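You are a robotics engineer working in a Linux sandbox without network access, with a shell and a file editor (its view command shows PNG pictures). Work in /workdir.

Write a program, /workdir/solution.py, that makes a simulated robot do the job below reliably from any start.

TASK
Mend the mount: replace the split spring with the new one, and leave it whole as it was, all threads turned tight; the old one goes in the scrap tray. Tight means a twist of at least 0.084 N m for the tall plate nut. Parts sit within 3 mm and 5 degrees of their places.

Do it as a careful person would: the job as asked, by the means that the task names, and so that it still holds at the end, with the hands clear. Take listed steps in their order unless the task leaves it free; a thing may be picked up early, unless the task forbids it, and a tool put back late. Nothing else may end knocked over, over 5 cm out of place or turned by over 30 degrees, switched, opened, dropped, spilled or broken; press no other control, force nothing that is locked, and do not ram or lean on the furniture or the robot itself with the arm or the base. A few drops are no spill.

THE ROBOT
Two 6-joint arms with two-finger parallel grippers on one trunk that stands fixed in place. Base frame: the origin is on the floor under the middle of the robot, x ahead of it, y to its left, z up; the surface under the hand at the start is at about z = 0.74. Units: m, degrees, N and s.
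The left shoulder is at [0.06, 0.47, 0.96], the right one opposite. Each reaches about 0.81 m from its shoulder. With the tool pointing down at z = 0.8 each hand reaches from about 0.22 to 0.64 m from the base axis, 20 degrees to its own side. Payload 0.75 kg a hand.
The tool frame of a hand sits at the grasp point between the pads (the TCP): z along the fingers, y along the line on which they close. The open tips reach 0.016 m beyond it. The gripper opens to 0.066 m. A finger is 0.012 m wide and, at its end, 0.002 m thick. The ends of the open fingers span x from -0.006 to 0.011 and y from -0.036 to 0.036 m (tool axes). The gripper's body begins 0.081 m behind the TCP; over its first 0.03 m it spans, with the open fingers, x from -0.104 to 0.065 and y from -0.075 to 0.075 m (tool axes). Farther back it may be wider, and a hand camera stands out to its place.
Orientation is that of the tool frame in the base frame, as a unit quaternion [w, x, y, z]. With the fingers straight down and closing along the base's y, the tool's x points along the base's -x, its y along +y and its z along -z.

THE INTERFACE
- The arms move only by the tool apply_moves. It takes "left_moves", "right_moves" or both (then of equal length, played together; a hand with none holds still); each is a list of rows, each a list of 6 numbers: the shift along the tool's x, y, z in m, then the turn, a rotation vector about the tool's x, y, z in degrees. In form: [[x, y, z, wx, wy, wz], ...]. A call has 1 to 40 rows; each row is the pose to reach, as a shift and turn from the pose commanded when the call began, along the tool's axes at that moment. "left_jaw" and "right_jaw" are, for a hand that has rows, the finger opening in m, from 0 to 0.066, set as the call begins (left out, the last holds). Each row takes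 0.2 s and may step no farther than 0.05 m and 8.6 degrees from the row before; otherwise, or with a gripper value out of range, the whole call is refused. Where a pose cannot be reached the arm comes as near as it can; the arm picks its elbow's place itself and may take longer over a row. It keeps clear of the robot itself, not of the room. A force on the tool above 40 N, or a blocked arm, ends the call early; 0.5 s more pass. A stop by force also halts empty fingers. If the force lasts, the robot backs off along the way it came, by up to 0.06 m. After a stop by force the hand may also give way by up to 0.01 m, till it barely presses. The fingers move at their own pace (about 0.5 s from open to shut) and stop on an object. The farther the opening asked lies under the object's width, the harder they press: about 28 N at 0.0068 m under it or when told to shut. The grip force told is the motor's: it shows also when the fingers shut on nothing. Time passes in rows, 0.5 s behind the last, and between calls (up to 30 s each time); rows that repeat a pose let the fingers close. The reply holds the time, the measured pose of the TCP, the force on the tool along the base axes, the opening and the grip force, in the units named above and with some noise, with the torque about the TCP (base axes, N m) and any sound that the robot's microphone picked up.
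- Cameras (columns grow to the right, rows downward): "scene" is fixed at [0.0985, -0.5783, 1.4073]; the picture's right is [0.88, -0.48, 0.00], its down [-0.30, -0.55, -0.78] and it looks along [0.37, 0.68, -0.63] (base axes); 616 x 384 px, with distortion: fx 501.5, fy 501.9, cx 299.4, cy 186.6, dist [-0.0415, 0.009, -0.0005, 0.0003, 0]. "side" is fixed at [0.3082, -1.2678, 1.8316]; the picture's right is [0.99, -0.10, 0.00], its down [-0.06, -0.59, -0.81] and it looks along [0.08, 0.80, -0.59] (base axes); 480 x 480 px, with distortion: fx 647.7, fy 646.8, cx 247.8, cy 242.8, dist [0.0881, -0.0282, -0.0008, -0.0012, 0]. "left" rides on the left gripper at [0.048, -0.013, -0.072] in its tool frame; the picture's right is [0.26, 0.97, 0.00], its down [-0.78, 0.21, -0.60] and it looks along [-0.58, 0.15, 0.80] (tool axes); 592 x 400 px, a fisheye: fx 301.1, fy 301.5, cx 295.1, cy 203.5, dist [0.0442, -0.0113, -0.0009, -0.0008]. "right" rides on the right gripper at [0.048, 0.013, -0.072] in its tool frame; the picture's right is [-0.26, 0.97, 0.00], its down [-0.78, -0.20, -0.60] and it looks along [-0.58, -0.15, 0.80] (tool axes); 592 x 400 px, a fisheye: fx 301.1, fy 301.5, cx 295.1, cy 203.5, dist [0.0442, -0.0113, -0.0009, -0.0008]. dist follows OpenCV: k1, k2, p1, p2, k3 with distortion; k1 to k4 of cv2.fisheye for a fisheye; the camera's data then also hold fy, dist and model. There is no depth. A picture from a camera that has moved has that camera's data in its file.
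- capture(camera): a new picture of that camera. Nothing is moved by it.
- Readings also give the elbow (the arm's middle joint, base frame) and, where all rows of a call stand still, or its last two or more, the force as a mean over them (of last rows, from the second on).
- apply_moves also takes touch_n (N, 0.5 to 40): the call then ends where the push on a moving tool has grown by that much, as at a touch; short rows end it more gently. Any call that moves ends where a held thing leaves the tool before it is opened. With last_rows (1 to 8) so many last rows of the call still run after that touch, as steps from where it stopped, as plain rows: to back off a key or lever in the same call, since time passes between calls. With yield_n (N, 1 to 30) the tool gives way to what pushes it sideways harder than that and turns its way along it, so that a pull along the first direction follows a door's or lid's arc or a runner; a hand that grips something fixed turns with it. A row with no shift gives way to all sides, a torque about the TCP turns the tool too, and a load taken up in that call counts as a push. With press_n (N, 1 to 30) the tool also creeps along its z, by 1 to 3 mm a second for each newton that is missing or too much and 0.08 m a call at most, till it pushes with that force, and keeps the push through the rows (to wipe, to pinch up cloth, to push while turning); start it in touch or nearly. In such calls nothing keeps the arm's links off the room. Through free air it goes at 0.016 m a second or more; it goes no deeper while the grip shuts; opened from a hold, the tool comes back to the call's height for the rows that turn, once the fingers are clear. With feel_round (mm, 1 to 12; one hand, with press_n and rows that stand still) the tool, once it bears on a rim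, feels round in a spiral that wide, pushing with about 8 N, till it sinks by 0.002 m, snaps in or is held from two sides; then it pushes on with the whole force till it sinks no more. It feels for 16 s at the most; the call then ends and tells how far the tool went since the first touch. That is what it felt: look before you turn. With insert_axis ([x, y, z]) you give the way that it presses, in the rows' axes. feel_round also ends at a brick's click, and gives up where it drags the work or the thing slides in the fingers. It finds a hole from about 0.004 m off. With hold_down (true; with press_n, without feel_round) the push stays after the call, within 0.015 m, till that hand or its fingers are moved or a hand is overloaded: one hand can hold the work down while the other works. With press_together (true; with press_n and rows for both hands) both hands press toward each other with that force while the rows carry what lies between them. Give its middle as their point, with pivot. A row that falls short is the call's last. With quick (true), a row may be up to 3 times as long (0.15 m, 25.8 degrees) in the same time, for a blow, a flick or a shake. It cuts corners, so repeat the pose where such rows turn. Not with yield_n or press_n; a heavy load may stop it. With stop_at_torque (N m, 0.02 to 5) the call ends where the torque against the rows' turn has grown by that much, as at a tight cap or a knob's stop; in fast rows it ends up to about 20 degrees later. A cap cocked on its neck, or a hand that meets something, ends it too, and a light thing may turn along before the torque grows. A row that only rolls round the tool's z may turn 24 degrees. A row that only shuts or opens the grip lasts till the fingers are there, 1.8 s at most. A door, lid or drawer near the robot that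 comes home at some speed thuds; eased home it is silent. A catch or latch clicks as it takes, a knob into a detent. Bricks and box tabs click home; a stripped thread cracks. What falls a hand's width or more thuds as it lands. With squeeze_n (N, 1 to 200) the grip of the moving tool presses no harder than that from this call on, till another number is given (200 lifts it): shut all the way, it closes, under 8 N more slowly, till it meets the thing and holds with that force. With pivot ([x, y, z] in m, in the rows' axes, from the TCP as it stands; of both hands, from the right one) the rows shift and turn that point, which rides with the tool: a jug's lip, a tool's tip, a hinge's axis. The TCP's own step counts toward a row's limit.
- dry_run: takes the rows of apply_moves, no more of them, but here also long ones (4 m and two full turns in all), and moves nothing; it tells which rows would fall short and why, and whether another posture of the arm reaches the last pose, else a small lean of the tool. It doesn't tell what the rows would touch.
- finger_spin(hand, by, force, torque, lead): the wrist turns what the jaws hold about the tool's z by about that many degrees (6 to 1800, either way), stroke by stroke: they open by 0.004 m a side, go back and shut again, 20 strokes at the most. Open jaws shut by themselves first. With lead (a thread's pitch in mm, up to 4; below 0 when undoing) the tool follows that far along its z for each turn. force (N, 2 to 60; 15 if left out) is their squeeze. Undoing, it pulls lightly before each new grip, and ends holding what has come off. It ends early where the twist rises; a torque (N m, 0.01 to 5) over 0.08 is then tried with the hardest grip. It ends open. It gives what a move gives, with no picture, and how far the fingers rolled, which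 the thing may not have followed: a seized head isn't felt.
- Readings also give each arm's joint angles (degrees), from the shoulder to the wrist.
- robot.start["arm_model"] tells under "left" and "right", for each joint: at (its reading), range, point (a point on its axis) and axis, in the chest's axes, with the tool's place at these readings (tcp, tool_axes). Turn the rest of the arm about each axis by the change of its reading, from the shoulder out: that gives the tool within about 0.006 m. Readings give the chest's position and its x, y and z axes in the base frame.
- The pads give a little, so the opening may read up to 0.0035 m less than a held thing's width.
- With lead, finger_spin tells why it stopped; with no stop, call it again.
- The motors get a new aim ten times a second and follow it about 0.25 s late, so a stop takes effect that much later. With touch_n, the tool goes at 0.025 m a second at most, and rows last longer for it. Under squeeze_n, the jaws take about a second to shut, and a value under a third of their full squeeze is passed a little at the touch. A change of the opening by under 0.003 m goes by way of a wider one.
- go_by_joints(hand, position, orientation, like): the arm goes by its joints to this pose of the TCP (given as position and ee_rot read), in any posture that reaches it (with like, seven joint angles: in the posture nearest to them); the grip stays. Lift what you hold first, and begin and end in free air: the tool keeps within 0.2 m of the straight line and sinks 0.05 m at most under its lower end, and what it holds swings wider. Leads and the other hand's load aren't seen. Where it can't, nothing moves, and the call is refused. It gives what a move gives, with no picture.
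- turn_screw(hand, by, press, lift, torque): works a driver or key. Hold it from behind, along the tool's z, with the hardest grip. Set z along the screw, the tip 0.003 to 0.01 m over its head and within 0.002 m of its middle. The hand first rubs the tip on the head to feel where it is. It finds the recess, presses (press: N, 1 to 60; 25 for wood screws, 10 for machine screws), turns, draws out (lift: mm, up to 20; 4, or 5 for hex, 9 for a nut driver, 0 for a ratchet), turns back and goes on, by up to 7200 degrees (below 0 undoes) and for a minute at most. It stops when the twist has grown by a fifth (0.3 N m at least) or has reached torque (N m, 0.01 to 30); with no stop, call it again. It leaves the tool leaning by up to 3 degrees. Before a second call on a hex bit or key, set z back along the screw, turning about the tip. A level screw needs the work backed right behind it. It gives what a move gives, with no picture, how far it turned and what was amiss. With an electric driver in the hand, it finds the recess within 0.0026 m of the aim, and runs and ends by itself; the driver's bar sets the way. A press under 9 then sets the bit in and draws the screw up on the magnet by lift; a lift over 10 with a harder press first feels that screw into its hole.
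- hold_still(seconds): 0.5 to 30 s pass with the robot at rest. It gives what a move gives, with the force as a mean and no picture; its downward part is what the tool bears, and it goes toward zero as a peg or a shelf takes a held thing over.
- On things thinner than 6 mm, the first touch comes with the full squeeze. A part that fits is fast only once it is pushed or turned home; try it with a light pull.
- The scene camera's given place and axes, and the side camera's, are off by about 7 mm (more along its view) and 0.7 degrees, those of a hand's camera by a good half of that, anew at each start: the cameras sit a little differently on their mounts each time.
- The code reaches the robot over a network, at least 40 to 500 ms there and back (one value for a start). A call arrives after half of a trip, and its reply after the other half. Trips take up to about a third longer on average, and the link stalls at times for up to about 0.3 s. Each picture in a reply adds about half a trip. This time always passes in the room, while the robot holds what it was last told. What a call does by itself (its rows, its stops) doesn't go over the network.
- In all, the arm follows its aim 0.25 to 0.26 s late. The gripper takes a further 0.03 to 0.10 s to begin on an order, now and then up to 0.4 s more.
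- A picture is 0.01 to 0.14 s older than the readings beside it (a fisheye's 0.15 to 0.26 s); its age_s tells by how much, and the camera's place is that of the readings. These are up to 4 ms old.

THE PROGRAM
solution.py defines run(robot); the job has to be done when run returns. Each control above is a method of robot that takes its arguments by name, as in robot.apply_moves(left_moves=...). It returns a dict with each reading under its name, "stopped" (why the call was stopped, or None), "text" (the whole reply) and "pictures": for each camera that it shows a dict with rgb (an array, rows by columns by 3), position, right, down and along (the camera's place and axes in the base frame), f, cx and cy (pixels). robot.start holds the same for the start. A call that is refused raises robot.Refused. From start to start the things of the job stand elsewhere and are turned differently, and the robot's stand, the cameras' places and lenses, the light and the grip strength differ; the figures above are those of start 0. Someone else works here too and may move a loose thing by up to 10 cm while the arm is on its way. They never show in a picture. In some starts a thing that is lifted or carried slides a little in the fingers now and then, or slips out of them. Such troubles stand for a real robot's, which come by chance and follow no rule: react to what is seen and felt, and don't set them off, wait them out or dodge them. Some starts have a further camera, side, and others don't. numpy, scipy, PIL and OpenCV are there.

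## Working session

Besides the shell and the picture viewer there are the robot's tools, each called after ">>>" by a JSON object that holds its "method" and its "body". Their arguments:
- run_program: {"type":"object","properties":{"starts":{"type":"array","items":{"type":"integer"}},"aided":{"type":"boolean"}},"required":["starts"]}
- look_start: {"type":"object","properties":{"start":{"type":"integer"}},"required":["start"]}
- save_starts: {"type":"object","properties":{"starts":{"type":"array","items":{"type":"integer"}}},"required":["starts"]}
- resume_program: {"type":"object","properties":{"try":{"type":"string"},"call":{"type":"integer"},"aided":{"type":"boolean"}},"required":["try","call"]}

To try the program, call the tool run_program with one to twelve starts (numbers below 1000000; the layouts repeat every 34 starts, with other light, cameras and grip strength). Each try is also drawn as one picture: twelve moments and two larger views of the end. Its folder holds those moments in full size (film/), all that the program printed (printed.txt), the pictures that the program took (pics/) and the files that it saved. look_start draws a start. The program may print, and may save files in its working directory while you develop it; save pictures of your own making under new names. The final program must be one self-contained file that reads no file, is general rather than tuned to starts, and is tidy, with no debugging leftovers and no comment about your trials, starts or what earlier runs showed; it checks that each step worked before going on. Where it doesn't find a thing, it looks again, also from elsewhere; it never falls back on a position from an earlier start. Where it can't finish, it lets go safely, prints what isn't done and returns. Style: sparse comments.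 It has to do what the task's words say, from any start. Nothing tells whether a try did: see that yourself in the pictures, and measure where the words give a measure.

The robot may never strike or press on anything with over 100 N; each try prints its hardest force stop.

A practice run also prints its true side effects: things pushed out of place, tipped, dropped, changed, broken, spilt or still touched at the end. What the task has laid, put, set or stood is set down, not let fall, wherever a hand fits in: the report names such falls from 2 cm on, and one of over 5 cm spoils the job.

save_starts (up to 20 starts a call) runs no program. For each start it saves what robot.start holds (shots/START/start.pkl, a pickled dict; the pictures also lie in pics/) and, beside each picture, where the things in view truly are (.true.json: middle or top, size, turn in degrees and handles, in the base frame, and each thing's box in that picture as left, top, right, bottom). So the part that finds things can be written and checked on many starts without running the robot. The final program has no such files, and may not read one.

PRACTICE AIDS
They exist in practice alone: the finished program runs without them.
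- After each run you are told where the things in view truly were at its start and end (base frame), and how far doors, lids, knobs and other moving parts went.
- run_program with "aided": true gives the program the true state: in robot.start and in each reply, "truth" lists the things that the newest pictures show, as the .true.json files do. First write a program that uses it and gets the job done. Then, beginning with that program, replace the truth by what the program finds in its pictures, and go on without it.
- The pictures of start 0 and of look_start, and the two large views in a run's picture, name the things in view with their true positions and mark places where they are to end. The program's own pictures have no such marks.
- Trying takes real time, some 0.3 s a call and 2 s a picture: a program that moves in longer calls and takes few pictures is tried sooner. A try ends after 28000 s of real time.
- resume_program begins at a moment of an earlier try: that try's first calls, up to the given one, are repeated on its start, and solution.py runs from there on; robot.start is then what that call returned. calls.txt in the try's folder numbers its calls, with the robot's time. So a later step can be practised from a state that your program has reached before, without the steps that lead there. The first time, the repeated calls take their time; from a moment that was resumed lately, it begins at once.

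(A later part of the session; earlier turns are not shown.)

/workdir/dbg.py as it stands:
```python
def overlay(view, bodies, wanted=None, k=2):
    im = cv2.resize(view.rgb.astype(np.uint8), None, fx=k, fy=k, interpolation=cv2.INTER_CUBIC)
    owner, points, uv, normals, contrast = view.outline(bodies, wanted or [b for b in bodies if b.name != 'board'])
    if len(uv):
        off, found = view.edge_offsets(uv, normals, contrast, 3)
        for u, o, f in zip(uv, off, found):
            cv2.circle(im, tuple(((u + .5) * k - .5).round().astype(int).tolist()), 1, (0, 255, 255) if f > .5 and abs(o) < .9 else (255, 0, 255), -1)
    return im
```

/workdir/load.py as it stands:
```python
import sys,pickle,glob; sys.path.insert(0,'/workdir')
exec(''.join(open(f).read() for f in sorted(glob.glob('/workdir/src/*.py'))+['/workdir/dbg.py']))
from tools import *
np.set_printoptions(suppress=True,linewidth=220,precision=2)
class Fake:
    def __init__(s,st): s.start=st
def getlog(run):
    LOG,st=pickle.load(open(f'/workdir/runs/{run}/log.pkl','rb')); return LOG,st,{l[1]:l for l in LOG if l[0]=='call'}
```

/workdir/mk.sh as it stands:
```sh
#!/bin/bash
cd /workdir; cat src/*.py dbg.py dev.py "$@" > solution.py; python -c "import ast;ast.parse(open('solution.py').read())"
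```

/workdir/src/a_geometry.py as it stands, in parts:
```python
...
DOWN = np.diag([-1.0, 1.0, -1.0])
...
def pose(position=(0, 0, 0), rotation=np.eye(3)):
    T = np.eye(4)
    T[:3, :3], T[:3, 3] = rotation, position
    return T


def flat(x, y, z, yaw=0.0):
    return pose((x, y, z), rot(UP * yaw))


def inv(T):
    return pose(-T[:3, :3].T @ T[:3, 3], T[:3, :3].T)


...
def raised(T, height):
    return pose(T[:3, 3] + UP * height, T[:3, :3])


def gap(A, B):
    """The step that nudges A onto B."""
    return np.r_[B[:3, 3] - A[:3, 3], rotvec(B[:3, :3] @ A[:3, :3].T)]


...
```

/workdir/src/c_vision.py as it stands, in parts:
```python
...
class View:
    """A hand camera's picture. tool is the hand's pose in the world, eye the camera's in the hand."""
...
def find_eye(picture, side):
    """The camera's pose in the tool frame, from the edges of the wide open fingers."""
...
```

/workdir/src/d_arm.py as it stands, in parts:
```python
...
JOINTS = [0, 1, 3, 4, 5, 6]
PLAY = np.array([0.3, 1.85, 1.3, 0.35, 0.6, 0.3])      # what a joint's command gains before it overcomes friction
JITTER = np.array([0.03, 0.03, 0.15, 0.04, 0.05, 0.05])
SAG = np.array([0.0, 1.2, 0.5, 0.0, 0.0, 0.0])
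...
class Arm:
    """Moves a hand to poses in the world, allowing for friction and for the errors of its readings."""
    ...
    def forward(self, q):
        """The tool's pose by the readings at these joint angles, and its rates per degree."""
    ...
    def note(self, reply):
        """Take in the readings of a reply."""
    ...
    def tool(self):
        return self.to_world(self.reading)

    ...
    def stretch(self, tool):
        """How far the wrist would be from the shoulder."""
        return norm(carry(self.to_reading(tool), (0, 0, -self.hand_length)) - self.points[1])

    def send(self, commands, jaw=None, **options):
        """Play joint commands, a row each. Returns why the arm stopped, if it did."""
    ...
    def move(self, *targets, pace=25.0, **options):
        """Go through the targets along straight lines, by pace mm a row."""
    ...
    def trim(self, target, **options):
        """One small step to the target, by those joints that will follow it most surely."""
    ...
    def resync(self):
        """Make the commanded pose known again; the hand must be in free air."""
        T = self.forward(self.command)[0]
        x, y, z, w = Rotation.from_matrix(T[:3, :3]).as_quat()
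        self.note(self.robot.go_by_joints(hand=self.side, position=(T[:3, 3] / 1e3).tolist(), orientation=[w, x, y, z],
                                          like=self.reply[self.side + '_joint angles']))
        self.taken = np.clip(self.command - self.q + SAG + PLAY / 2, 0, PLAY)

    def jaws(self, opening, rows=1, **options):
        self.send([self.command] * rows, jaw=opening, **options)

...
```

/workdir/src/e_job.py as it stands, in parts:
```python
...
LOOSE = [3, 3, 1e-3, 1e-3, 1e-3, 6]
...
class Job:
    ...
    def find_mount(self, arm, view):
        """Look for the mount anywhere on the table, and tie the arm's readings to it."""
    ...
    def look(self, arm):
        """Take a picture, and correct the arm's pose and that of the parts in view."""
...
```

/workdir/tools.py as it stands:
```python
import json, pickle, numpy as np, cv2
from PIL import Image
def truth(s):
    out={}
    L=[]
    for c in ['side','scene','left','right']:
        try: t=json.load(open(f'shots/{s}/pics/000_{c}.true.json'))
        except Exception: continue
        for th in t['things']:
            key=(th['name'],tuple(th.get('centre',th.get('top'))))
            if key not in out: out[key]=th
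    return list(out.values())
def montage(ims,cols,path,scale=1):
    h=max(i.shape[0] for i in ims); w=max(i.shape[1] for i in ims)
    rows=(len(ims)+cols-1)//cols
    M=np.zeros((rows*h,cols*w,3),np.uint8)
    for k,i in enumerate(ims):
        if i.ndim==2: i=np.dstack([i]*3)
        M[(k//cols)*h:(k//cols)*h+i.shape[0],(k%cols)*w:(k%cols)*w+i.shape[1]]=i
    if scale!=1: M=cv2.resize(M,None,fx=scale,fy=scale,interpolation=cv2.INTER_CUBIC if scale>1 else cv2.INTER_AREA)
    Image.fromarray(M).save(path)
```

```bash
cd /workdir && cat >> tools.py <<'EOF'
def plot(panels,cols,path,w=900,h=200):
    ims=[]; CL=[(0,0,255),(255,0,0),(0,160,0),(200,0,200),(0,170,170),(0,0,0)]
    for title,series in panels:
        im=np.full((h,w,3),255,np.uint8); series=[(np.arange(len(s)),np.array(s)) if np.ndim(s)==1 else (np.array(s[0]),np.array(s[1])) for s in series]
        x0=min(s[0].min() for s in series); x1=max(s[0].max() for s in series); y0=min(s[1].min() for s in series); y1=max(s[1].max() for s in series)
        f=lambda x,y:np.c_[40+(np.array(x)-x0)/(x1-x0+1e-9)*(w-50),h-10-(np.array(y)-y0)/(y1-y0+1e-9)*(h-25)].astype(np.int32)
        for y in np.linspace(y0,y1,5):
            p=f([x0,x1],[y,y]); cv2.line(im,tuple(p[0].tolist()),tuple(p[1].tolist()),(220,220,220)); cv2.putText(im,'%.2f'%y,(0,int(p[0,1])),0,.35,(0,0,0))
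        for (x,y),c in zip(series,CL):
            p=f(x,y)
            if not title.startswith('.'): cv2.polylines(im,[p],False,c)
            for q in p: cv2.circle(im,tuple(q.tolist()),2,c,-1)
        cv2.putText(im,title+'  x %.2f..%.2f'%(x0,x1),(50,12),0,.45,(0,0,0)); ims.append(im)
    montage(ims,cols,path)
EOF
cat > tmp/j1.py <<'EOF'
exec(open('load.py').read())
P=[]
for col,run in enumerate(('007_start3',)):
    LOG,st,C=getlog(run); arm=Arm(Fake(st),'right'); X=[];Y=[];Q=[]
    for l in LOG:
        if l[0]=='send' and l[2]=='right':
            r=C[l[1]][4]; q=l[7]; c=l[6][-1]; J=arm.forward(q)[1]
            F=r.get('right_mean force',r['right_force'])
            tau=np.degrees(J[:3].T)@F/1e3+J[3:].T@r['right_ft_torque']
            X.append(c-q); Y.append(tau); Q.append(q)
    X=np.array(X);Y=np.array(Y)
    for j in range(6):
        k=np.polyfit(X[:,j],Y[:,j],1); print(run,j,k,np.std(Y[:,j]-np.polyval(k,X[:,j])),np.std(Y[:,j]))
        P.append(('c-q, -tau joint %d'%j,[X[:,j]-X[:,j].mean(),-Y[:,j]]))
plot(P,1,'tmp/a.png',1500,200)
EOF
python tmp/j1.py
```

```text
007_start3 0 [-0.52 -0.  ] 0.2062863696904307 0.21187954063266015
007_start3 1 [-0.56 -0.45] 1.400217019558061 1.4208357538273142
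007_start3 2 [0.18 0.16] 2.1341431608943786 2.135808267378993
007_start3 3 [-0.14  0.  ] 0.09432101748865272 0.09588412843551518
007_start3 4 [-1.53 -0.25] 1.6661853784587564 1.7389630432209409
007_start3 5 [-0.01  0.  ] 0.0227324276139061 0.022753212682069188
```

View /workdir/tmp/a.png

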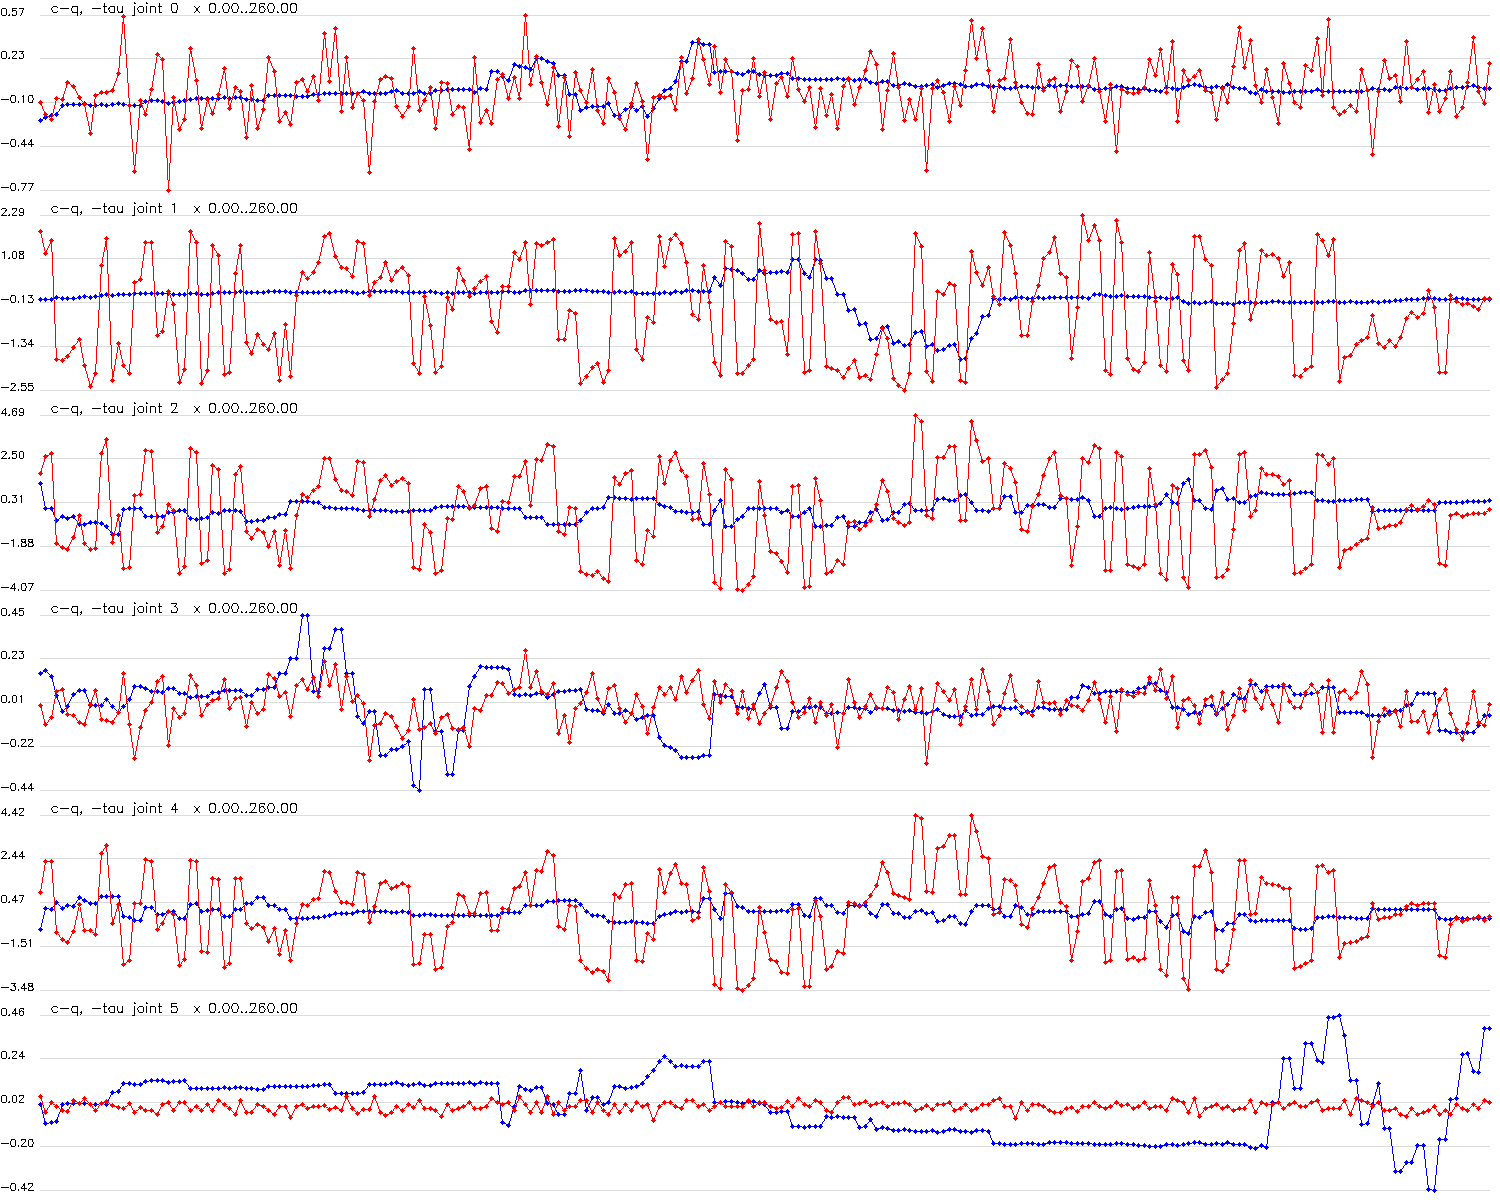

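```bash
cd /workdir && cat > exp2.py <<'EOF'
def boot(job):
    for arm in (job.left, job.right):
        pic = job.robot.start['pictures'][arm.side]
        arm.eye, ok = find_eye(pic, arm.side)
        f = job.find_mount(arm, View(pic, arm.reading, arm.eye, arm.opening))
        arm.resync()
def experiment(robot):
    job = Job(robot); boot(job)
    L, R = job.left, job.right
    L.move(pose((-120, 230, 260), DOWN))
    arm = R
    G = pose((-20, -46, 130), DOWN)
    arm.move(raised(G, 30), G)
    x = robot.start['left_position'][0]
    mode = 0 if abs(x - .3075) < .002 else 1
    for j, st in ((4, .2), (3, .15), (1, .3), (2, .3), (5, .15)):
        n = {1: 8, 2: 7}.get(j, 6)
        c0, q0 = arm.command, arm.q; out = []; t0 = arm.reply['time_s']
        for s in [1] * n + [-1] * (n + 3) + [1] * 3:
            c = arm.command = arm.command + np.eye(6)[j] * s * st * (1 if mode == 0 else 1.5)
            arm.resync(); a = arm.q - q0; F = arm.reply['right_force']
            out.append('%.2f:%.2f(%d)' % ((c - c0)[j], a[j], F[0] * .6 + F[1] * .8))
        print('joint', j, ' '.join(out), 'others', arm.q - q0, arm.reply['time_s'] - t0)
    out = []
    for k in range(20):
        arm.note(robot.apply_moves(right_moves=[[0.0002 * (1 if k < 10 else -1), 0, 0, 0, 0, 0]])); F = arm.reply['right_force']
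        out.append('%s(%d)' % (arm.reading[:3, 3], F[0] * .6 + F[1] * .8))
    print(' '.join(out))
EOF
./mk.sh exp2.py
```

```text
(no output)
```

>>> {"method": "run_program", "body": {"starts": [0,3]}}

```text
start 0: the program ran to its end; ended at 138 s after 120 calls; force stops 0; side effects: none; picture: runs/008_start0/film.png
truly, at the start (base frame, m): spring middle [0.54, -0.22, 0.763], turned -90.0 degrees; thick clamp plate middle [0.445, 0.066, 0.806], turned -90.0 degrees; thick clamp plate middle [0.445, -0.026, 0.806], turned -90.0 degrees; tall plate nut middle [0.425, 0.066, 0.814], turned -90.0 degrees; tall plate nut middle [0.465, 0.066, 0.814], turned -90.0 degrees; tall plate nut middle [0.425, -0.026, 0.814], turned -90.0 degrees; tall plate nut middle [0.465, -0.026, 0.814], turned -90.0 degrees; split spring middle [0.445, 0.02, 0.8], turned -90.0 degrees; scrap top [0.42, 0.27, 0.755], turned -90.0 degrees; scrap tray middle [0.42, 0.27, 0.765], turned -90.0 degrees; rocker spring mount middle [0.445, 0.02, 0.784], turned -90.0 degrees; spring job board middle [0.46, 0.02, 0.75], turned -90.0 degrees
truly, at the end (base frame, m): spring middle [0.54, -0.22, 0.763], turned -90.0 degrees; thick clamp plate middle [0.445, 0.066, 0.806], turned -90.0 degrees; thick clamp plate middle [0.445, -0.026, 0.806], turned -90.0 degrees; tall plate nut middle [0.425, 0.066, 0.814], turned -90.0 degrees; tall plate nut middle [0.465, 0.066, 0.814], turned -90.0 degrees; tall plate nut middle [0.425, -0.026, 0.814], turned -90.0 degrees; tall plate nut middle [0.465, -0.026, 0.814], turned -90.0 degrees; split spring middle [0.445, 0.02, 0.8], turned -90.0 degrees; scrap top [0.42, 0.27, 0.755], turned -90.0 degrees; rocker spring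 mount middle [0.445, 0.02, 0.784], turned -90.0 degrees; spring job board middle [0.46, 0.02, 0.75], turned -90.0 degrees; scrap tray middle [0.42, 0.27, 0.765], turned -90.0 degrees; spring leaflet middle [0.752, -0.044, 0.873], turned -90.0 degrees
joint 4 0.20:-0.08(-15) 0.40:0.33(-3) 0.60:1.01(-17) 0.80:1.00(-8) 1.00:0.98(7) 1.20:1.00(0) 1.00:1.40(-15) 0.80:1.48(-16) 0.60:1.01(6) 0.40:0.98(-3) 0.20:0.99(-17) 0.00:0.88(1) -0.20:0.39(4) -0.40:0.34(-3) -0.60:-0.14(6) -0.40:-0.33(9) -0.20:0.31(-7) 0.00:0.31(0) others [ 0.01  1.27 -1.22  0.17  0.31 -0.  ] 19.200000000000003
joint 3 0.15:0.00(2) 0.30:0.00(3) 0.45:0.00(8) 0.60:0.66(9) 0.75:0.71(3) 0.90:0.71(7) 0.75:0.71(7) 0.60:0.71(2) 0.45:0.51(-6) 0.30:0.50(6) 0.15:0.49(-1) -0.00:0.31(0) -0.15:0.32(-14) -0.30:-0.31(10) -0.45:-0.31(9) -0.30:-0.31(9) -0.15:-0.18(8) -0.00:-0.17(9) others [-0.04  0.02  0.49 -0.17 -0.32  0.36] 19.5
joint 1 0.30:-0.03(-14) 0.60:0.00(4) 0.90:0.29(-14) 1.20:0.38(-9) 1.50:0.63(1) 1.80:0.93(-2) 2.10:1.48(2) 2.40:1.70(-11) 2.10:1.90(-17) 1.80:1.98(8) 1.50:1.94(-7) 1.20:2.01(17) 0.90:1.90(0) 0.60:1.88(4) 0.30:1.68(10) 0.00:1.22(20) -0.30:1.16(5) -0.60:1.04(14) -0.90:0.49(20) -0.60:0.46(21) -0.30:0.42(15) 0.00:0.29(-9) others [-0.01  0.29 -0.41  0.21  0.78 -0.02] 23.799999999999997
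joint 2 0.30:0.13(12) 0.60:1.13(-1) 0.90:1.12(12) 1.20:1.65(15) 1.50:1.64(10) 1.80:1.93(7) 2.10:2.33(-3) 1.80:2.16(-8) 1.50:1.32(0) 1.20:1.35(-6) 0.90:1.21(3) 0.60:1.12(-8) 0.30:0.44(7) 0.00:0.13(6) -0.30:0.07(4) -0.60:-0.74(-13) -0.90:-0.76(4) -0.60:-0.48(11) -0.30:-0.27(-6) 0.00:0.42(1) others [ 0.03 -0.07  0.42 -0.07 -0.89  0.02] 21.400000000000006
joint 5 0.15:-0.01(-1) 0.30:-0.01(0) 0.45:-0.01(0) 0.60:0.38(10) 0.75:0.38(9) 0.90:0.37(9) 0.75:0.37(7) 0.60:0.37(8) 0.45:0.37(7) 0.30:0.37(7) 0.15:-0.13(-5) 0.00:-0.12(-8) -0.15:-0.12(-7) -0.30:-0.43(-13) -0.45:-0.43(-12) -0.30:-0.43(-12) -0.15:-0.43(-10) 0.00:-0.44(10) others [-0.01 -0.05 -0.39  0.18  0.5  -0.44] 19.299999999999997
[424.  -26.9 870.4](-9) [424.  -26.9 870.5](-9) [424.1 -26.8 870.6](6) [424.1 -26.8 870.5](8) [424.  -26.9 870.4](7) [423.9 -27.1 869.8](10) [423.7 -27.5 869.2](11) [423.6 -27.6 869.2](10) [423.  -28.4 866. ](14) [422.9 -28.5 866. ](12) [422.8 -28.5 866. ](11) [422.8 -28.5 866.1](10) [422.8 -28.5 866.1](10) [422.8 -28.5 866.2](8) [422.7 -28.5 866.3](8) [422.8 -28.3 867.3](-7) [422.9 -28.1 867.6](-7) [422.9 -28.1 867.8](-7) [423.2 -27.8 869.5](-10) [423.2 -27.7 869.8](-9)

start 3: the program ran to its end; ended at 103 s after 120 calls; force stops 0; side effects: none; picture: runs/008_start3/film.png
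truly, at the start (base frame, m): spring middle [0.54, -0.22, 0.763], turned -90.0 degrees; thick clamp plate middle [0.445, 0.066, 0.806], turned -90.0 degrees; thick clamp plate middle [0.445, -0.026, 0.806], turned -90.0 degrees; tall plate nut middle [0.425, 0.066, 0.814], turned -90.0 degrees; tall plate nut middle [0.465, 0.066, 0.814], turned -90.0 degrees; tall plate nut middle [0.425, -0.026, 0.814], turned -90.0 degrees; tall plate nut middle [0.465, -0.026, 0.814], turned -90.0 degrees; split spring middle [0.445, 0.02, 0.8], turned -90.0 degrees; scrap top [0.42, 0.27, 0.755], turned -90.0 degrees; rocker spring mount middle [0.445, 0.02, 0.784], turned -90.0 degrees; spring job board middle [0.46, 0.02, 0.75], turned -90.0 degrees; scrap tray middle [0.42, 0.27, 0.765], turned -90.0 degrees
truly, at the end (base frame, m): spring middle [0.54, -0.22, 0.763], turned -90.0 degrees; thick clamp plate middle [0.445, 0.066, 0.806], turned -90.0 degrees; thick clamp plate middle [0.445, -0.026, 0.806], turned -90.0 degrees; tall plate nut middle [0.425, 0.066, 0.814], turned -90.0 degrees; tall plate nut middle [0.465, 0.066, 0.814], turned -90.0 degrees; tall plate nut middle [0.425, -0.026, 0.814], turned -90.0 degrees; tall plate nut middle [0.465, -0.026, 0.814], turned -90.0 degrees; split spring middle [0.445, 0.02, 0.8], turned -90.0 degrees; scrap top [0.42, 0.27, 0.755], turned -90.0 degrees; rocker spring mount middle [0.445, 0.02, 0.784], turned -90.0 degrees; spring job board middle [0.46, 0.02, 0.75], turned -90.0 degrees; scrap tray middle [0.42, 0.27, 0.765], turned -90.0 degrees; spring leaflet middle [0.752, 0.082, 0.873], turned -89.0 degrees
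joint 4 0.30:-0.47(16) 0.60:-0.58(3) 0.90:-0.19(-3) 1.20:0.32(3) 1.50:0.33(11) 1.80:0.74(0) 1.50:0.81(5) 1.20:0.70(5) 0.90:0.63(-3) 0.60:0.01(12) 0.30:-0.03(-9) 0.00:-0.55(13) -0.30:-0.56(-8) -0.60:-1.08(13) -0.90:-1.65(13) -0.60:-1.29(-9) -0.30:-1.25(14) 0.00:-0.93(-6) others [-0.16 -0.24  1.63  0.09 -0.93 -0.08] 14.2
joint 3 0.22:-0.06(-10) 0.45:0.35(13) 0.67:0.35(13) 0.90:0.52(-7) 1.12:0.91(13) 1.35:1.01(-6) 1.12:1.01(0) 0.90:1.01(-9) 0.67:1.01(5) 0.45:0.58(15) 0.22:0.58(17) -0.00:0.13(15) -0.23:0.16(-10) -0.45:-0.58(-11) -0.68:-0.62(-1) -0.45:-0.62(0) -0.23:-0.51(-14) -0.00:-0.36(4) others [-0.04 -0.05 -0.91 -0.36  0.66 -0.07] 13.900000000000002
joint 1 0.45:-0.03(3) 0.90:0.38(-16) 1.35:0.51(5) 1.80:1.13(-12) 2.25:1.37(-14) 2.70:2.01(-18) 3.15:2.15(-13) 3.60:2.81(-17) 3.15:2.90(6) 2.70:2.91(14) 2.25:2.93(13) 1.80:2.63(22) 1.35:2.34(15) 0.90:2.28(2) 0.45:1.39(23) 0.00:1.39(3) -0.45:0.85(4) -0.90:0.28(12) -1.35:0.02(3) -0.90:-0.26(22) -0.45:-0.24(-7) 0.00:-0.30(11) others [-0.02 -0.3   0.8   0.26 -0.79 -0.01] 17.199999999999996
joint 2 0.45:0.10(10) 0.90:0.71(9) 1.35:1.09(3) 1.80:1.61(5) 2.25:1.77(5) 2.70:2.29(9) 3.15:2.97(9) 2.70:2.38(-14) 2.25:1.87(-12) 1.80:1.88(1) 1.35:1.01(-6) 0.90:1.03(-2) 0.45:0.17(-12) 0.00:-0.09(10) -0.45:-1.10(-15) -0.90:-1.80(-15) -1.35:-1.59(-12) -0.90:-0.77(-6) -0.45:-0.56(11) 0.00:-0.46(9) others [ 0.02  0.05 -0.46 -0.1   0.16 -0.04] 15.600000000000009
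joint 5 0.23:0.42(-9) 0.45:0.42(-8) 0.68:0.42(-8) 0.90:0.73(-15) 1.13:1.01(7) 1.35:1.32(-1) 1.13:1.32(0) 0.90:1.32(-12) 0.68:0.90(-13) 0.45:0.90(-12) 0.23:0.52(-13) 0.00:0.45(-12) -0.23:0.20(8) -0.45:-0.17(-3) -0.68:-0.17(-4) -0.45:-0.17(-4) -0.23:-0.18(-5) 0.00:0.10(9) others [-0.01  0.09 -0.23  0.03  0.28  0.1 ] 13.799999999999997
[428.2 -26.6 888.4](12) [427.5 -27.1 885.7](14) [427.5 -27.1 885.6](14) [427.5 -27.2 885.6](13) [427.5 -27.2 885.7](0) [427.5 -27.1 885.8](0) [427.5 -27.1 885.9](-1) [427.5 -27.1 886. ](11) [427.4 -27.  886. ](11) [426.9 -27.7 883.3](16) [426.9 -27.7 883.4](16) [426.8 -27.7 883.4](7) [426.8 -27.7 883.6](6) [426.8 -27.6 883.7](6) [426.8 -27.6 883.8](6) [426.5 -27.6 883.8](-4) [426.6 -27.5 884. ](-4) [426.6 -27.4 884.1](-3) [426.9 -27.3 884.9](-8) [427.  -27.2 885.1](-8)
```

```bash
cd /workdir && python - <<'EOF'
s=open('src/d_arm.py').read()
s=s.replace("PLAY = np.array([0.3, 1.85, 1.3, 0.35, 0.6, 0.3])  ","PLAY = np.array([0.33, 1.7, 0.7, 0.3, 0.45, 0.3])  ")
s=s.replace("JITTER = np.array([0.03, 0.03, 0.15, 0.04, 0.05, 0.05])","JITTER = np.array([0.03, 0.05, 0.1, 0.1, 0.1, 0.1])")
s=s.replace('''    def jaws(self''','''    def roll(self, angle, pace=23.0, **options):
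        """Set the fingers, then turn the last joint alone."""
        n = int(np.ceil(abs(angle) / pace))
        return self.send([self.command + np.eye(6)[5] * a for a in np.linspace(0, angle, n + 1)], **options)

    def jaws(self''')
open('src/d_arm.py','w').write(s)
EOF
cat > exp1.py <<'EOF'
def boot(job):
    for arm in (job.left, job.right):
        pic = job.robot.start['pictures'][arm.side]
        arm.eye, ok = find_eye(pic, arm.side)
        f = job.find_mount(arm, View(pic, arm.reading, arm.eye, arm.opening))
        print(arm.side, 'eye', ok, 'found', f, arm.tool[:3, 3])
        arm.resync()
def approach(job, arm, G, jaw):
    arm.move(raised(G, 70), raised(G, 45), jaw=66)
    job.look(arm)
    arm.move(raised(G, 20), pace=10, jaw=jaw)
    job.look(arm)
    for h in (10, 4, 1, 0): arm.trim(raised(G, h))
    job.look(arm)
    print('ERR', gap(G, arm.tool), 'stretch', arm.stretch(G))
def st(arm, G, tag):
    r = arm.reply; s = arm.side
    print('#%d' % arm.robot.n, tag, gap(G, arm.tool)[:3], 'q6 %.1f c6 %.1f' % (arm.q[5], arm.command[5]), 'open %.1f' % arm.opening, r[s + '_gripper_force'], r[s + '_force'], r[s + '_ft_torque'], r['time_s'])
def experiment(robot):
    job = Job(robot); boot(job)
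    L, R = job.left, job.right
    L.move(pose((-120, 230, 260), DOWN))
    arm = R; nut = job.nuts[0]
    G = nut.pose @ pose((0, 0, 17.6), DOWN)
    approach(job, arm, G, 22)
    arm.jaws(0); st(arm, G, 'shut')
    for k in range(6):
        arm.roll(-3); st(arm, G, 'loosen')
    total = 18 + (168 + arm.command[5])
    arm.roll(-168 - arm.command[5]); st(arm, G, 'first')
    for k in range(10):
        arm.roll(300, jaw=22); st(arm, G, 'back')
        if k in (1, 4): job.look(arm)
        arm.roll(-300, jaw=8); total += 300; st(arm, G, 'turn %d' % total)
        if k >= 3:
            c, t, z = arm.command, arm.taken, arm.tool[2, 3]
            arm.move(raised(arm.tool, 8), pace=4); st(arm, G, 'pull')
            if arm.tool[2, 3] > z + 5: break
            arm.send([c]); arm.taken = t; st(arm, G, 'relax')
    job.look(arm)
    arm.held, arm.grip = nut, inv(G) @ nut.pose
    arm.move(raised(arm.tool, 25), pace=5); job.look(arm)
    P = pose((-120, -40, 17.6), DOWN)
    arm.move(raised(P, 80), raised(P, 30)); job.look(arm)
    arm.move(raised(P, 10), pace=10); job.look(arm)
    arm.move(raised(P, -6), pace=2); job.look(arm)
    print('down', gap(P, arm.tool), arm.reply[arm.side + '_force'])
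    arm.jaws(24); nut.pose = flat(-120, -40, 0); arm.held = None; job.parts[nut] = LOOSE
    job.look(arm)
    arm.move(raised(arm.tool, 30), pace=8); job.look(arm)
EOF
./mk.sh exp1.py
```

```text
(no output)
```

>>> {"method": "run_program", "body": {"starts": [0,14]}}

```text
start 0: the program ran to its end; ended at 94 s after 49 calls; force stops 0; side effects: none; picture: runs/009_start0/film.png
truly, at the start (base frame, m): spring middle [0.54, -0.22, 0.763], turned -90.0 degrees; thick clamp plate middle [0.445, 0.066, 0.806], turned -90.0 degrees; thick clamp plate middle [0.445, -0.026, 0.806], turned -90.0 degrees; tall plate nut middle [0.425, 0.066, 0.814], turned -90.0 degrees; tall plate nut middle [0.465, 0.066, 0.814], turned -90.0 degrees; tall plate nut middle [0.425, -0.026, 0.814], turned -90.0 degrees; tall plate nut middle [0.465, -0.026, 0.814], turned -90.0 degrees; split spring middle [0.445, 0.02, 0.8], turned -90.0 degrees; scrap top [0.42, 0.27, 0.755], turned -90.0 degrees; scrap tray middle [0.42, 0.27, 0.765], turned -90.0 degrees; rocker spring mount middle [0.445, 0.02, 0.784], turned -90.0 degrees; spring job board middle [0.46, 0.02, 0.75], turned -90.0 degrees
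truly, at the end (base frame, m): spring middle [0.54, -0.22, 0.763], turned -90.0 degrees; thick clamp plate middle [0.439, 0.06, 0.806], turned -92.0 degrees; thick clamp plate middle [0.436, -0.033, 0.806], turned -92.0 degrees; tall plate nut middle [0.419, 0.06, 0.814], turned -92.0 degrees; tall plate nut middle [0.459, 0.059, 0.814], turned -92.0 degrees; tall plate nut middle [0.416, -0.031, 0.818], turned 173.0 degrees; tall plate nut middle [0.456, -0.033, 0.815], turned -57.0 degrees; split spring middle [0.438, 0.014, 0.8], turned -92.0 degrees; scrap top [0.42, 0.27, 0.755], turned -90.0 degrees; rocker spring mount middle [0.438, 0.014, 0.784], turned -92.0 degrees; spring job board middle [0.46, 0.02, 0.75], turned -90.0 degrees; scrap tray middle [0.42, 0.27, 0.765], turned -90.0 degrees; spring leaflet middle [0.752, -0.044, 0.873], turned -90.0 degrees
.01 -1.63] q6 -168.0 c6 -168.0 open 10.8 13.2 [-14.7, -19.0, 0.6] [0.2, -0.05, -0.03] 68.6
#32 back [-7.66  5.71 -1.83] q6 131.5 c6 132.0 open 22.3 0.6 [-2.9, -0.9, 0.7] [-0.09, 0.18, 0.01] 72.5
  #33 look right at [-19.11 -34.78  73.36] corr [ 8.55  5.51 -0.41  0.01  0.05  2.02] 82/123 34/35 7/12 0/0 17/52 0/0 0/0 0/0 0.2s
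#34 turn 1721 [-6.83 17.9  -1.94] q6 -167.0 c6 -168.0 open 7.5 0.1 [-1.2, 5.5, 2.5] [0.03, -0.09, -0.03] 77.4
#35 pull [-5.22 15.1   4.76] q6 -167.8 c6 -167.9 open 7.7 0.1 [0.4, 6.5, -6.7] [0.2, -0.12, -0.06] 78.9
  #36 look right at [-25.94 -31.17  80.45] corr [-0.72 -0.27  0.09 -0.06 -0.14  0.14] 105/131 23/24 17/19 7/8 0/0 51/52 52/52 0/0 0.2s
  #38 look right at [-13.47 -40.02 106.11] corr [-0.05  0.41 -0.04  0.08  0.03  0.12] 131/160 45/47 10/10 11/12 30/36 52/53 0/0 0.2s
   #39 apply_moves t=84.1 stopped=None | right hand out of reach, approached as far as the arm can: row 3 (row 3: joint 6 at its end (1 is at the shoulder); short by 0.003 m and 8.0 degrees)
  #40 look right at [-22.13 -39.3  105.57] corr [ 0.24 -0.45 -0.24 -0.03 -0.06 -0.07] 131/156 28/29 25/31 5/6 48/48 25/26 0/0 0.2s
   #41 apply_moves t=86.1 stopped=None | right hand out of reach, approached as far as the arm can: row 1 (row 1: joint 6 at its end (1 is at the shoulder); short by 0.011 m and 6.0 degrees)
  #42 look right at [-22.33 -39.4  106.09] corr [ 0.01  0.1   0.02 -0.   -0.02 -0.07] 130/157 27/29 26/31 5/6 48/48 25/25 0/0 0.1s
   #43 apply_moves t=87.9 stopped=None | right hand out of reach, approached as far as the arm can: row 1 (row 1: joint 6 at its end (1 is at the shoulder); short by 0.004 m and 2.0 degrees)
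   #44 apply_moves t=89.3 stopped=None | right hand out of reach, approached as far as the arm can: row 2 (row 2: joint 6 at its end (1 is at the shoulder); short by 0.004 m and 3.0 degrees)
  #45 look right at [-24.12 -38.84 106.93] corr [ 0.11 -0.53  0.04  0.06 -0.05 -0.07] 130/157 29/29 25/31 5/6 51/51 22/22 0/0 0.1s
down [  95.88    1.16   89.33   -0.64   -2.97 -127.49] [13.6, 17.7, -1.2]
  #47 look right at [-24.33 -39.21 107.35] corr [ 0.09  0.04  0.03 -0.13  0.1   0.1 ] 161/187 28/29 25/37 5/6 0/0 51/51 21/21 0/0 0.2s
   #48 apply_moves t=93.7 stopped=None | right hand out of reach, approached as far as the arm can: row 4 (row 4: joint 6 at its end (1 is at the shoulder); short by 0.007 m and 1.0 degrees)
  #49 look right at [-11.71 -14.55 136.94] corr [-1.31  0.12 -0.32 -0.13 -0.14  0.15] 208/270 55/57 18/30 6/8 0/0 52/52 47/55 0/0 0.2s

start 14: the program ran to its end; ended at 118 s after 65 calls; force stops 0; side effects: none; picture: runs/009_start14/film.png
truly, at the start (base frame, m): spring middle [0.49, -0.22, 0.763], turned -90.0 degrees; thick clamp plate middle [0.395, 0.066, 0.806], turned -90.0 degrees; thick clamp plate middle [0.395, -0.026, 0.806], turned -90.0 degrees; tall plate nut middle [0.375, 0.066, 0.814], turned -90.0 degrees; tall plate nut middle [0.415, 0.066, 0.814], turned -90.0 degrees; tall plate nut middle [0.375, -0.026, 0.814], turned -90.0 degrees; tall plate nut middle [0.415, -0.026, 0.814], turned -90.0 degrees; split spring middle [0.395, 0.02, 0.8], turned -90.0 degrees; scrap top [0.37, 0.27, 0.755], turned -90.0 degrees; scrap tray middle [0.37, 0.27, 0.765], turned -90.0 degrees; rocker spring mount middle [0.395, 0.02, 0.784], turned -90.0 degrees; spring job board middle [0.41, 0.02, 0.75], turned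 -90.0 degrees
truly, at the end (base frame, m): spring middle [0.49, -0.22, 0.763], turned -90.0 degrees; thick clamp plate middle [0.396, 0.065, 0.806], turned -90.0 degrees; thick clamp plate middle [0.396, -0.027, 0.806], turned -90.0 degrees; tall plate nut middle [0.376, 0.065, 0.814], turned -90.0 degrees; tall plate nut middle [0.416, 0.065, 0.814], turned -90.0 degrees; tall plate nut middle [0.387, -0.074, 0.775], turned 144.0 degrees; tall plate nut middle [0.416, -0.027, 0.814], turned -90.0 degrees; split spring middle [0.396, 0.019, 0.8], turned -90.0 degrees; scrap top [0.37, 0.27, 0.755], turned -90.0 degrees; rocker spring mount middle [0.396, 0.019, 0.784], turned -90.0 degrees; spring job board middle [0.41, 0.02, 0.75], turned -90.0 degrees; scrap tray middle [0.37, 0.27, 0.765], turned -90.0 degrees; spring leaflet middle [0.704, 0.102, 0.873], turned -88.0 degrees
 back [2.53 0.3  2.97] q6 131.8 c6 132.0 open 22.3 0.1 [2.1, 2.5, 0.8] [-0.19, 0.17, -0.04] 92.8
#46 turn 2619 [1.53 0.39 4.47] q6 -167.8 c6 -168.0 open 12.5 24.9 [-6.9, -7.8, 0.1] [0.23, -0.12, 0.01] 96.8
#47 pull [2.83 1.   9.27] q6 -168.0 c6 -167.8 open 12.5 25.1 [-3.3, -3.2, -2.7] [0.18, -0.16, 0.02] 98.0
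#48 relax [4.03 2.3  7.27] q6 -168.0 c6 -168.0 open 12.5 24.6 [3.7, 5.5, 0.6] [-0.24, 0.13, 0.02] 98.7
#49 back [4.53 1.   6.47] q6 131.7 c6 132.0 open 22.4 0.1 [2.5, 3.5, 1.0] [-0.2, 0.07, 0.0] 102.5
#50 turn 2919 [1.83 0.1  4.97] q6 -167.9 c6 -168.0 open 8.5 0.0 [-4.9, -6.4, 1.0] [-0.16, -0.02, 0.04] 106.1
#51 pull [ 2.53  0.7  10.27] q6 -168.0 c6 -167.9 open 8.5 0.0 [-2.6, -3.9, -3.1] [0.27, -0.07, -0.02] 107.3
  #52 look right at [-19.2  -45.91  85.72] corr [-1.73 -0.61 -0.16  0.07  0.06 -4.06] 134/164 47/49 10/10 10/15 0/9 14/31 52/52 0/0 0.2s
  #54 look right at [-20.59 -47.61 101.84] corr [-0.48 -0.91 -0.88 -0.1   0.14 -0.06] 145/178 49/50 12/13 10/14 7/30 51/53 0/0 0.2s
   #55 apply_moves t=111.1 stopped=None | right hand out of reach, approached as far as the arm can: row 3 (row 3: joint 6 at its end (1 is at the shoulder); short by 0.004 m and 8.0 degrees)
  #56 look right at [-29.03 -45.7  103.89] corr [ 0.43  0.37  0.85  0.25 -0.1  -0.12] 138/165 48/50 16/17 6/7 9/34 33/33 0/0 0.2s
   #57 apply_moves t=112.2 stopped=None | right hand out of reach, approached as far as the arm can: row 1 (row 1: joint 6 at its end (1 is at the shoulder); short by 0.007 m and 5.0 degrees)
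  #58 look right at [-29.25 -45.8  104.19] corr [-0.22 -0.3   0.01 -0.15  0.15  0.1 ] 136/164 38/39 24/26 5/7 8/34 30/32 0/0 0.2s
   #59 apply_moves t=113.7 stopped=None | right hand out of reach, approached as far as the arm can: row 2 (row 2: joint 6 at its end (1 is at the shoulder); short by 0.004 m and 4.0 degrees)
   #60 apply_moves t=114.6 stopped=None | right hand out of reach, approached as far as the arm can: row 2 (row 2: joint 6 at its end (1 is at the shoulder); short by 0.003 m and 4.0 degrees)
  #61 look right at [-34.16 -44.03 106.08] corr [-0.84  0.01 -0.11 -0.09  0.   -0.  ] 134/163 27/28 35/36 7/10 8/34 24/24 0/0 0.2s
down [  85.84   -4.03   88.48    2.46   -0.02 -130.61] [8.3, 12.3, -1.2]
  #63 look right at [-34.5  -43.2  106.35] corr [ 0.45 -0.08  0.17  0.11 -0.09  0.07] 165/195 27/28 33/35 7/10 0/0 7/34 24/24 0/0 0.2s
  #65 look right at [-22.13 -25.98 153.57] corr [-0.1  -0.4  -0.08  0.08  0.23  0.23] 229/266 54/57 31/32 6/6 0/0 10/35 11/49 0/0 0.2s
```

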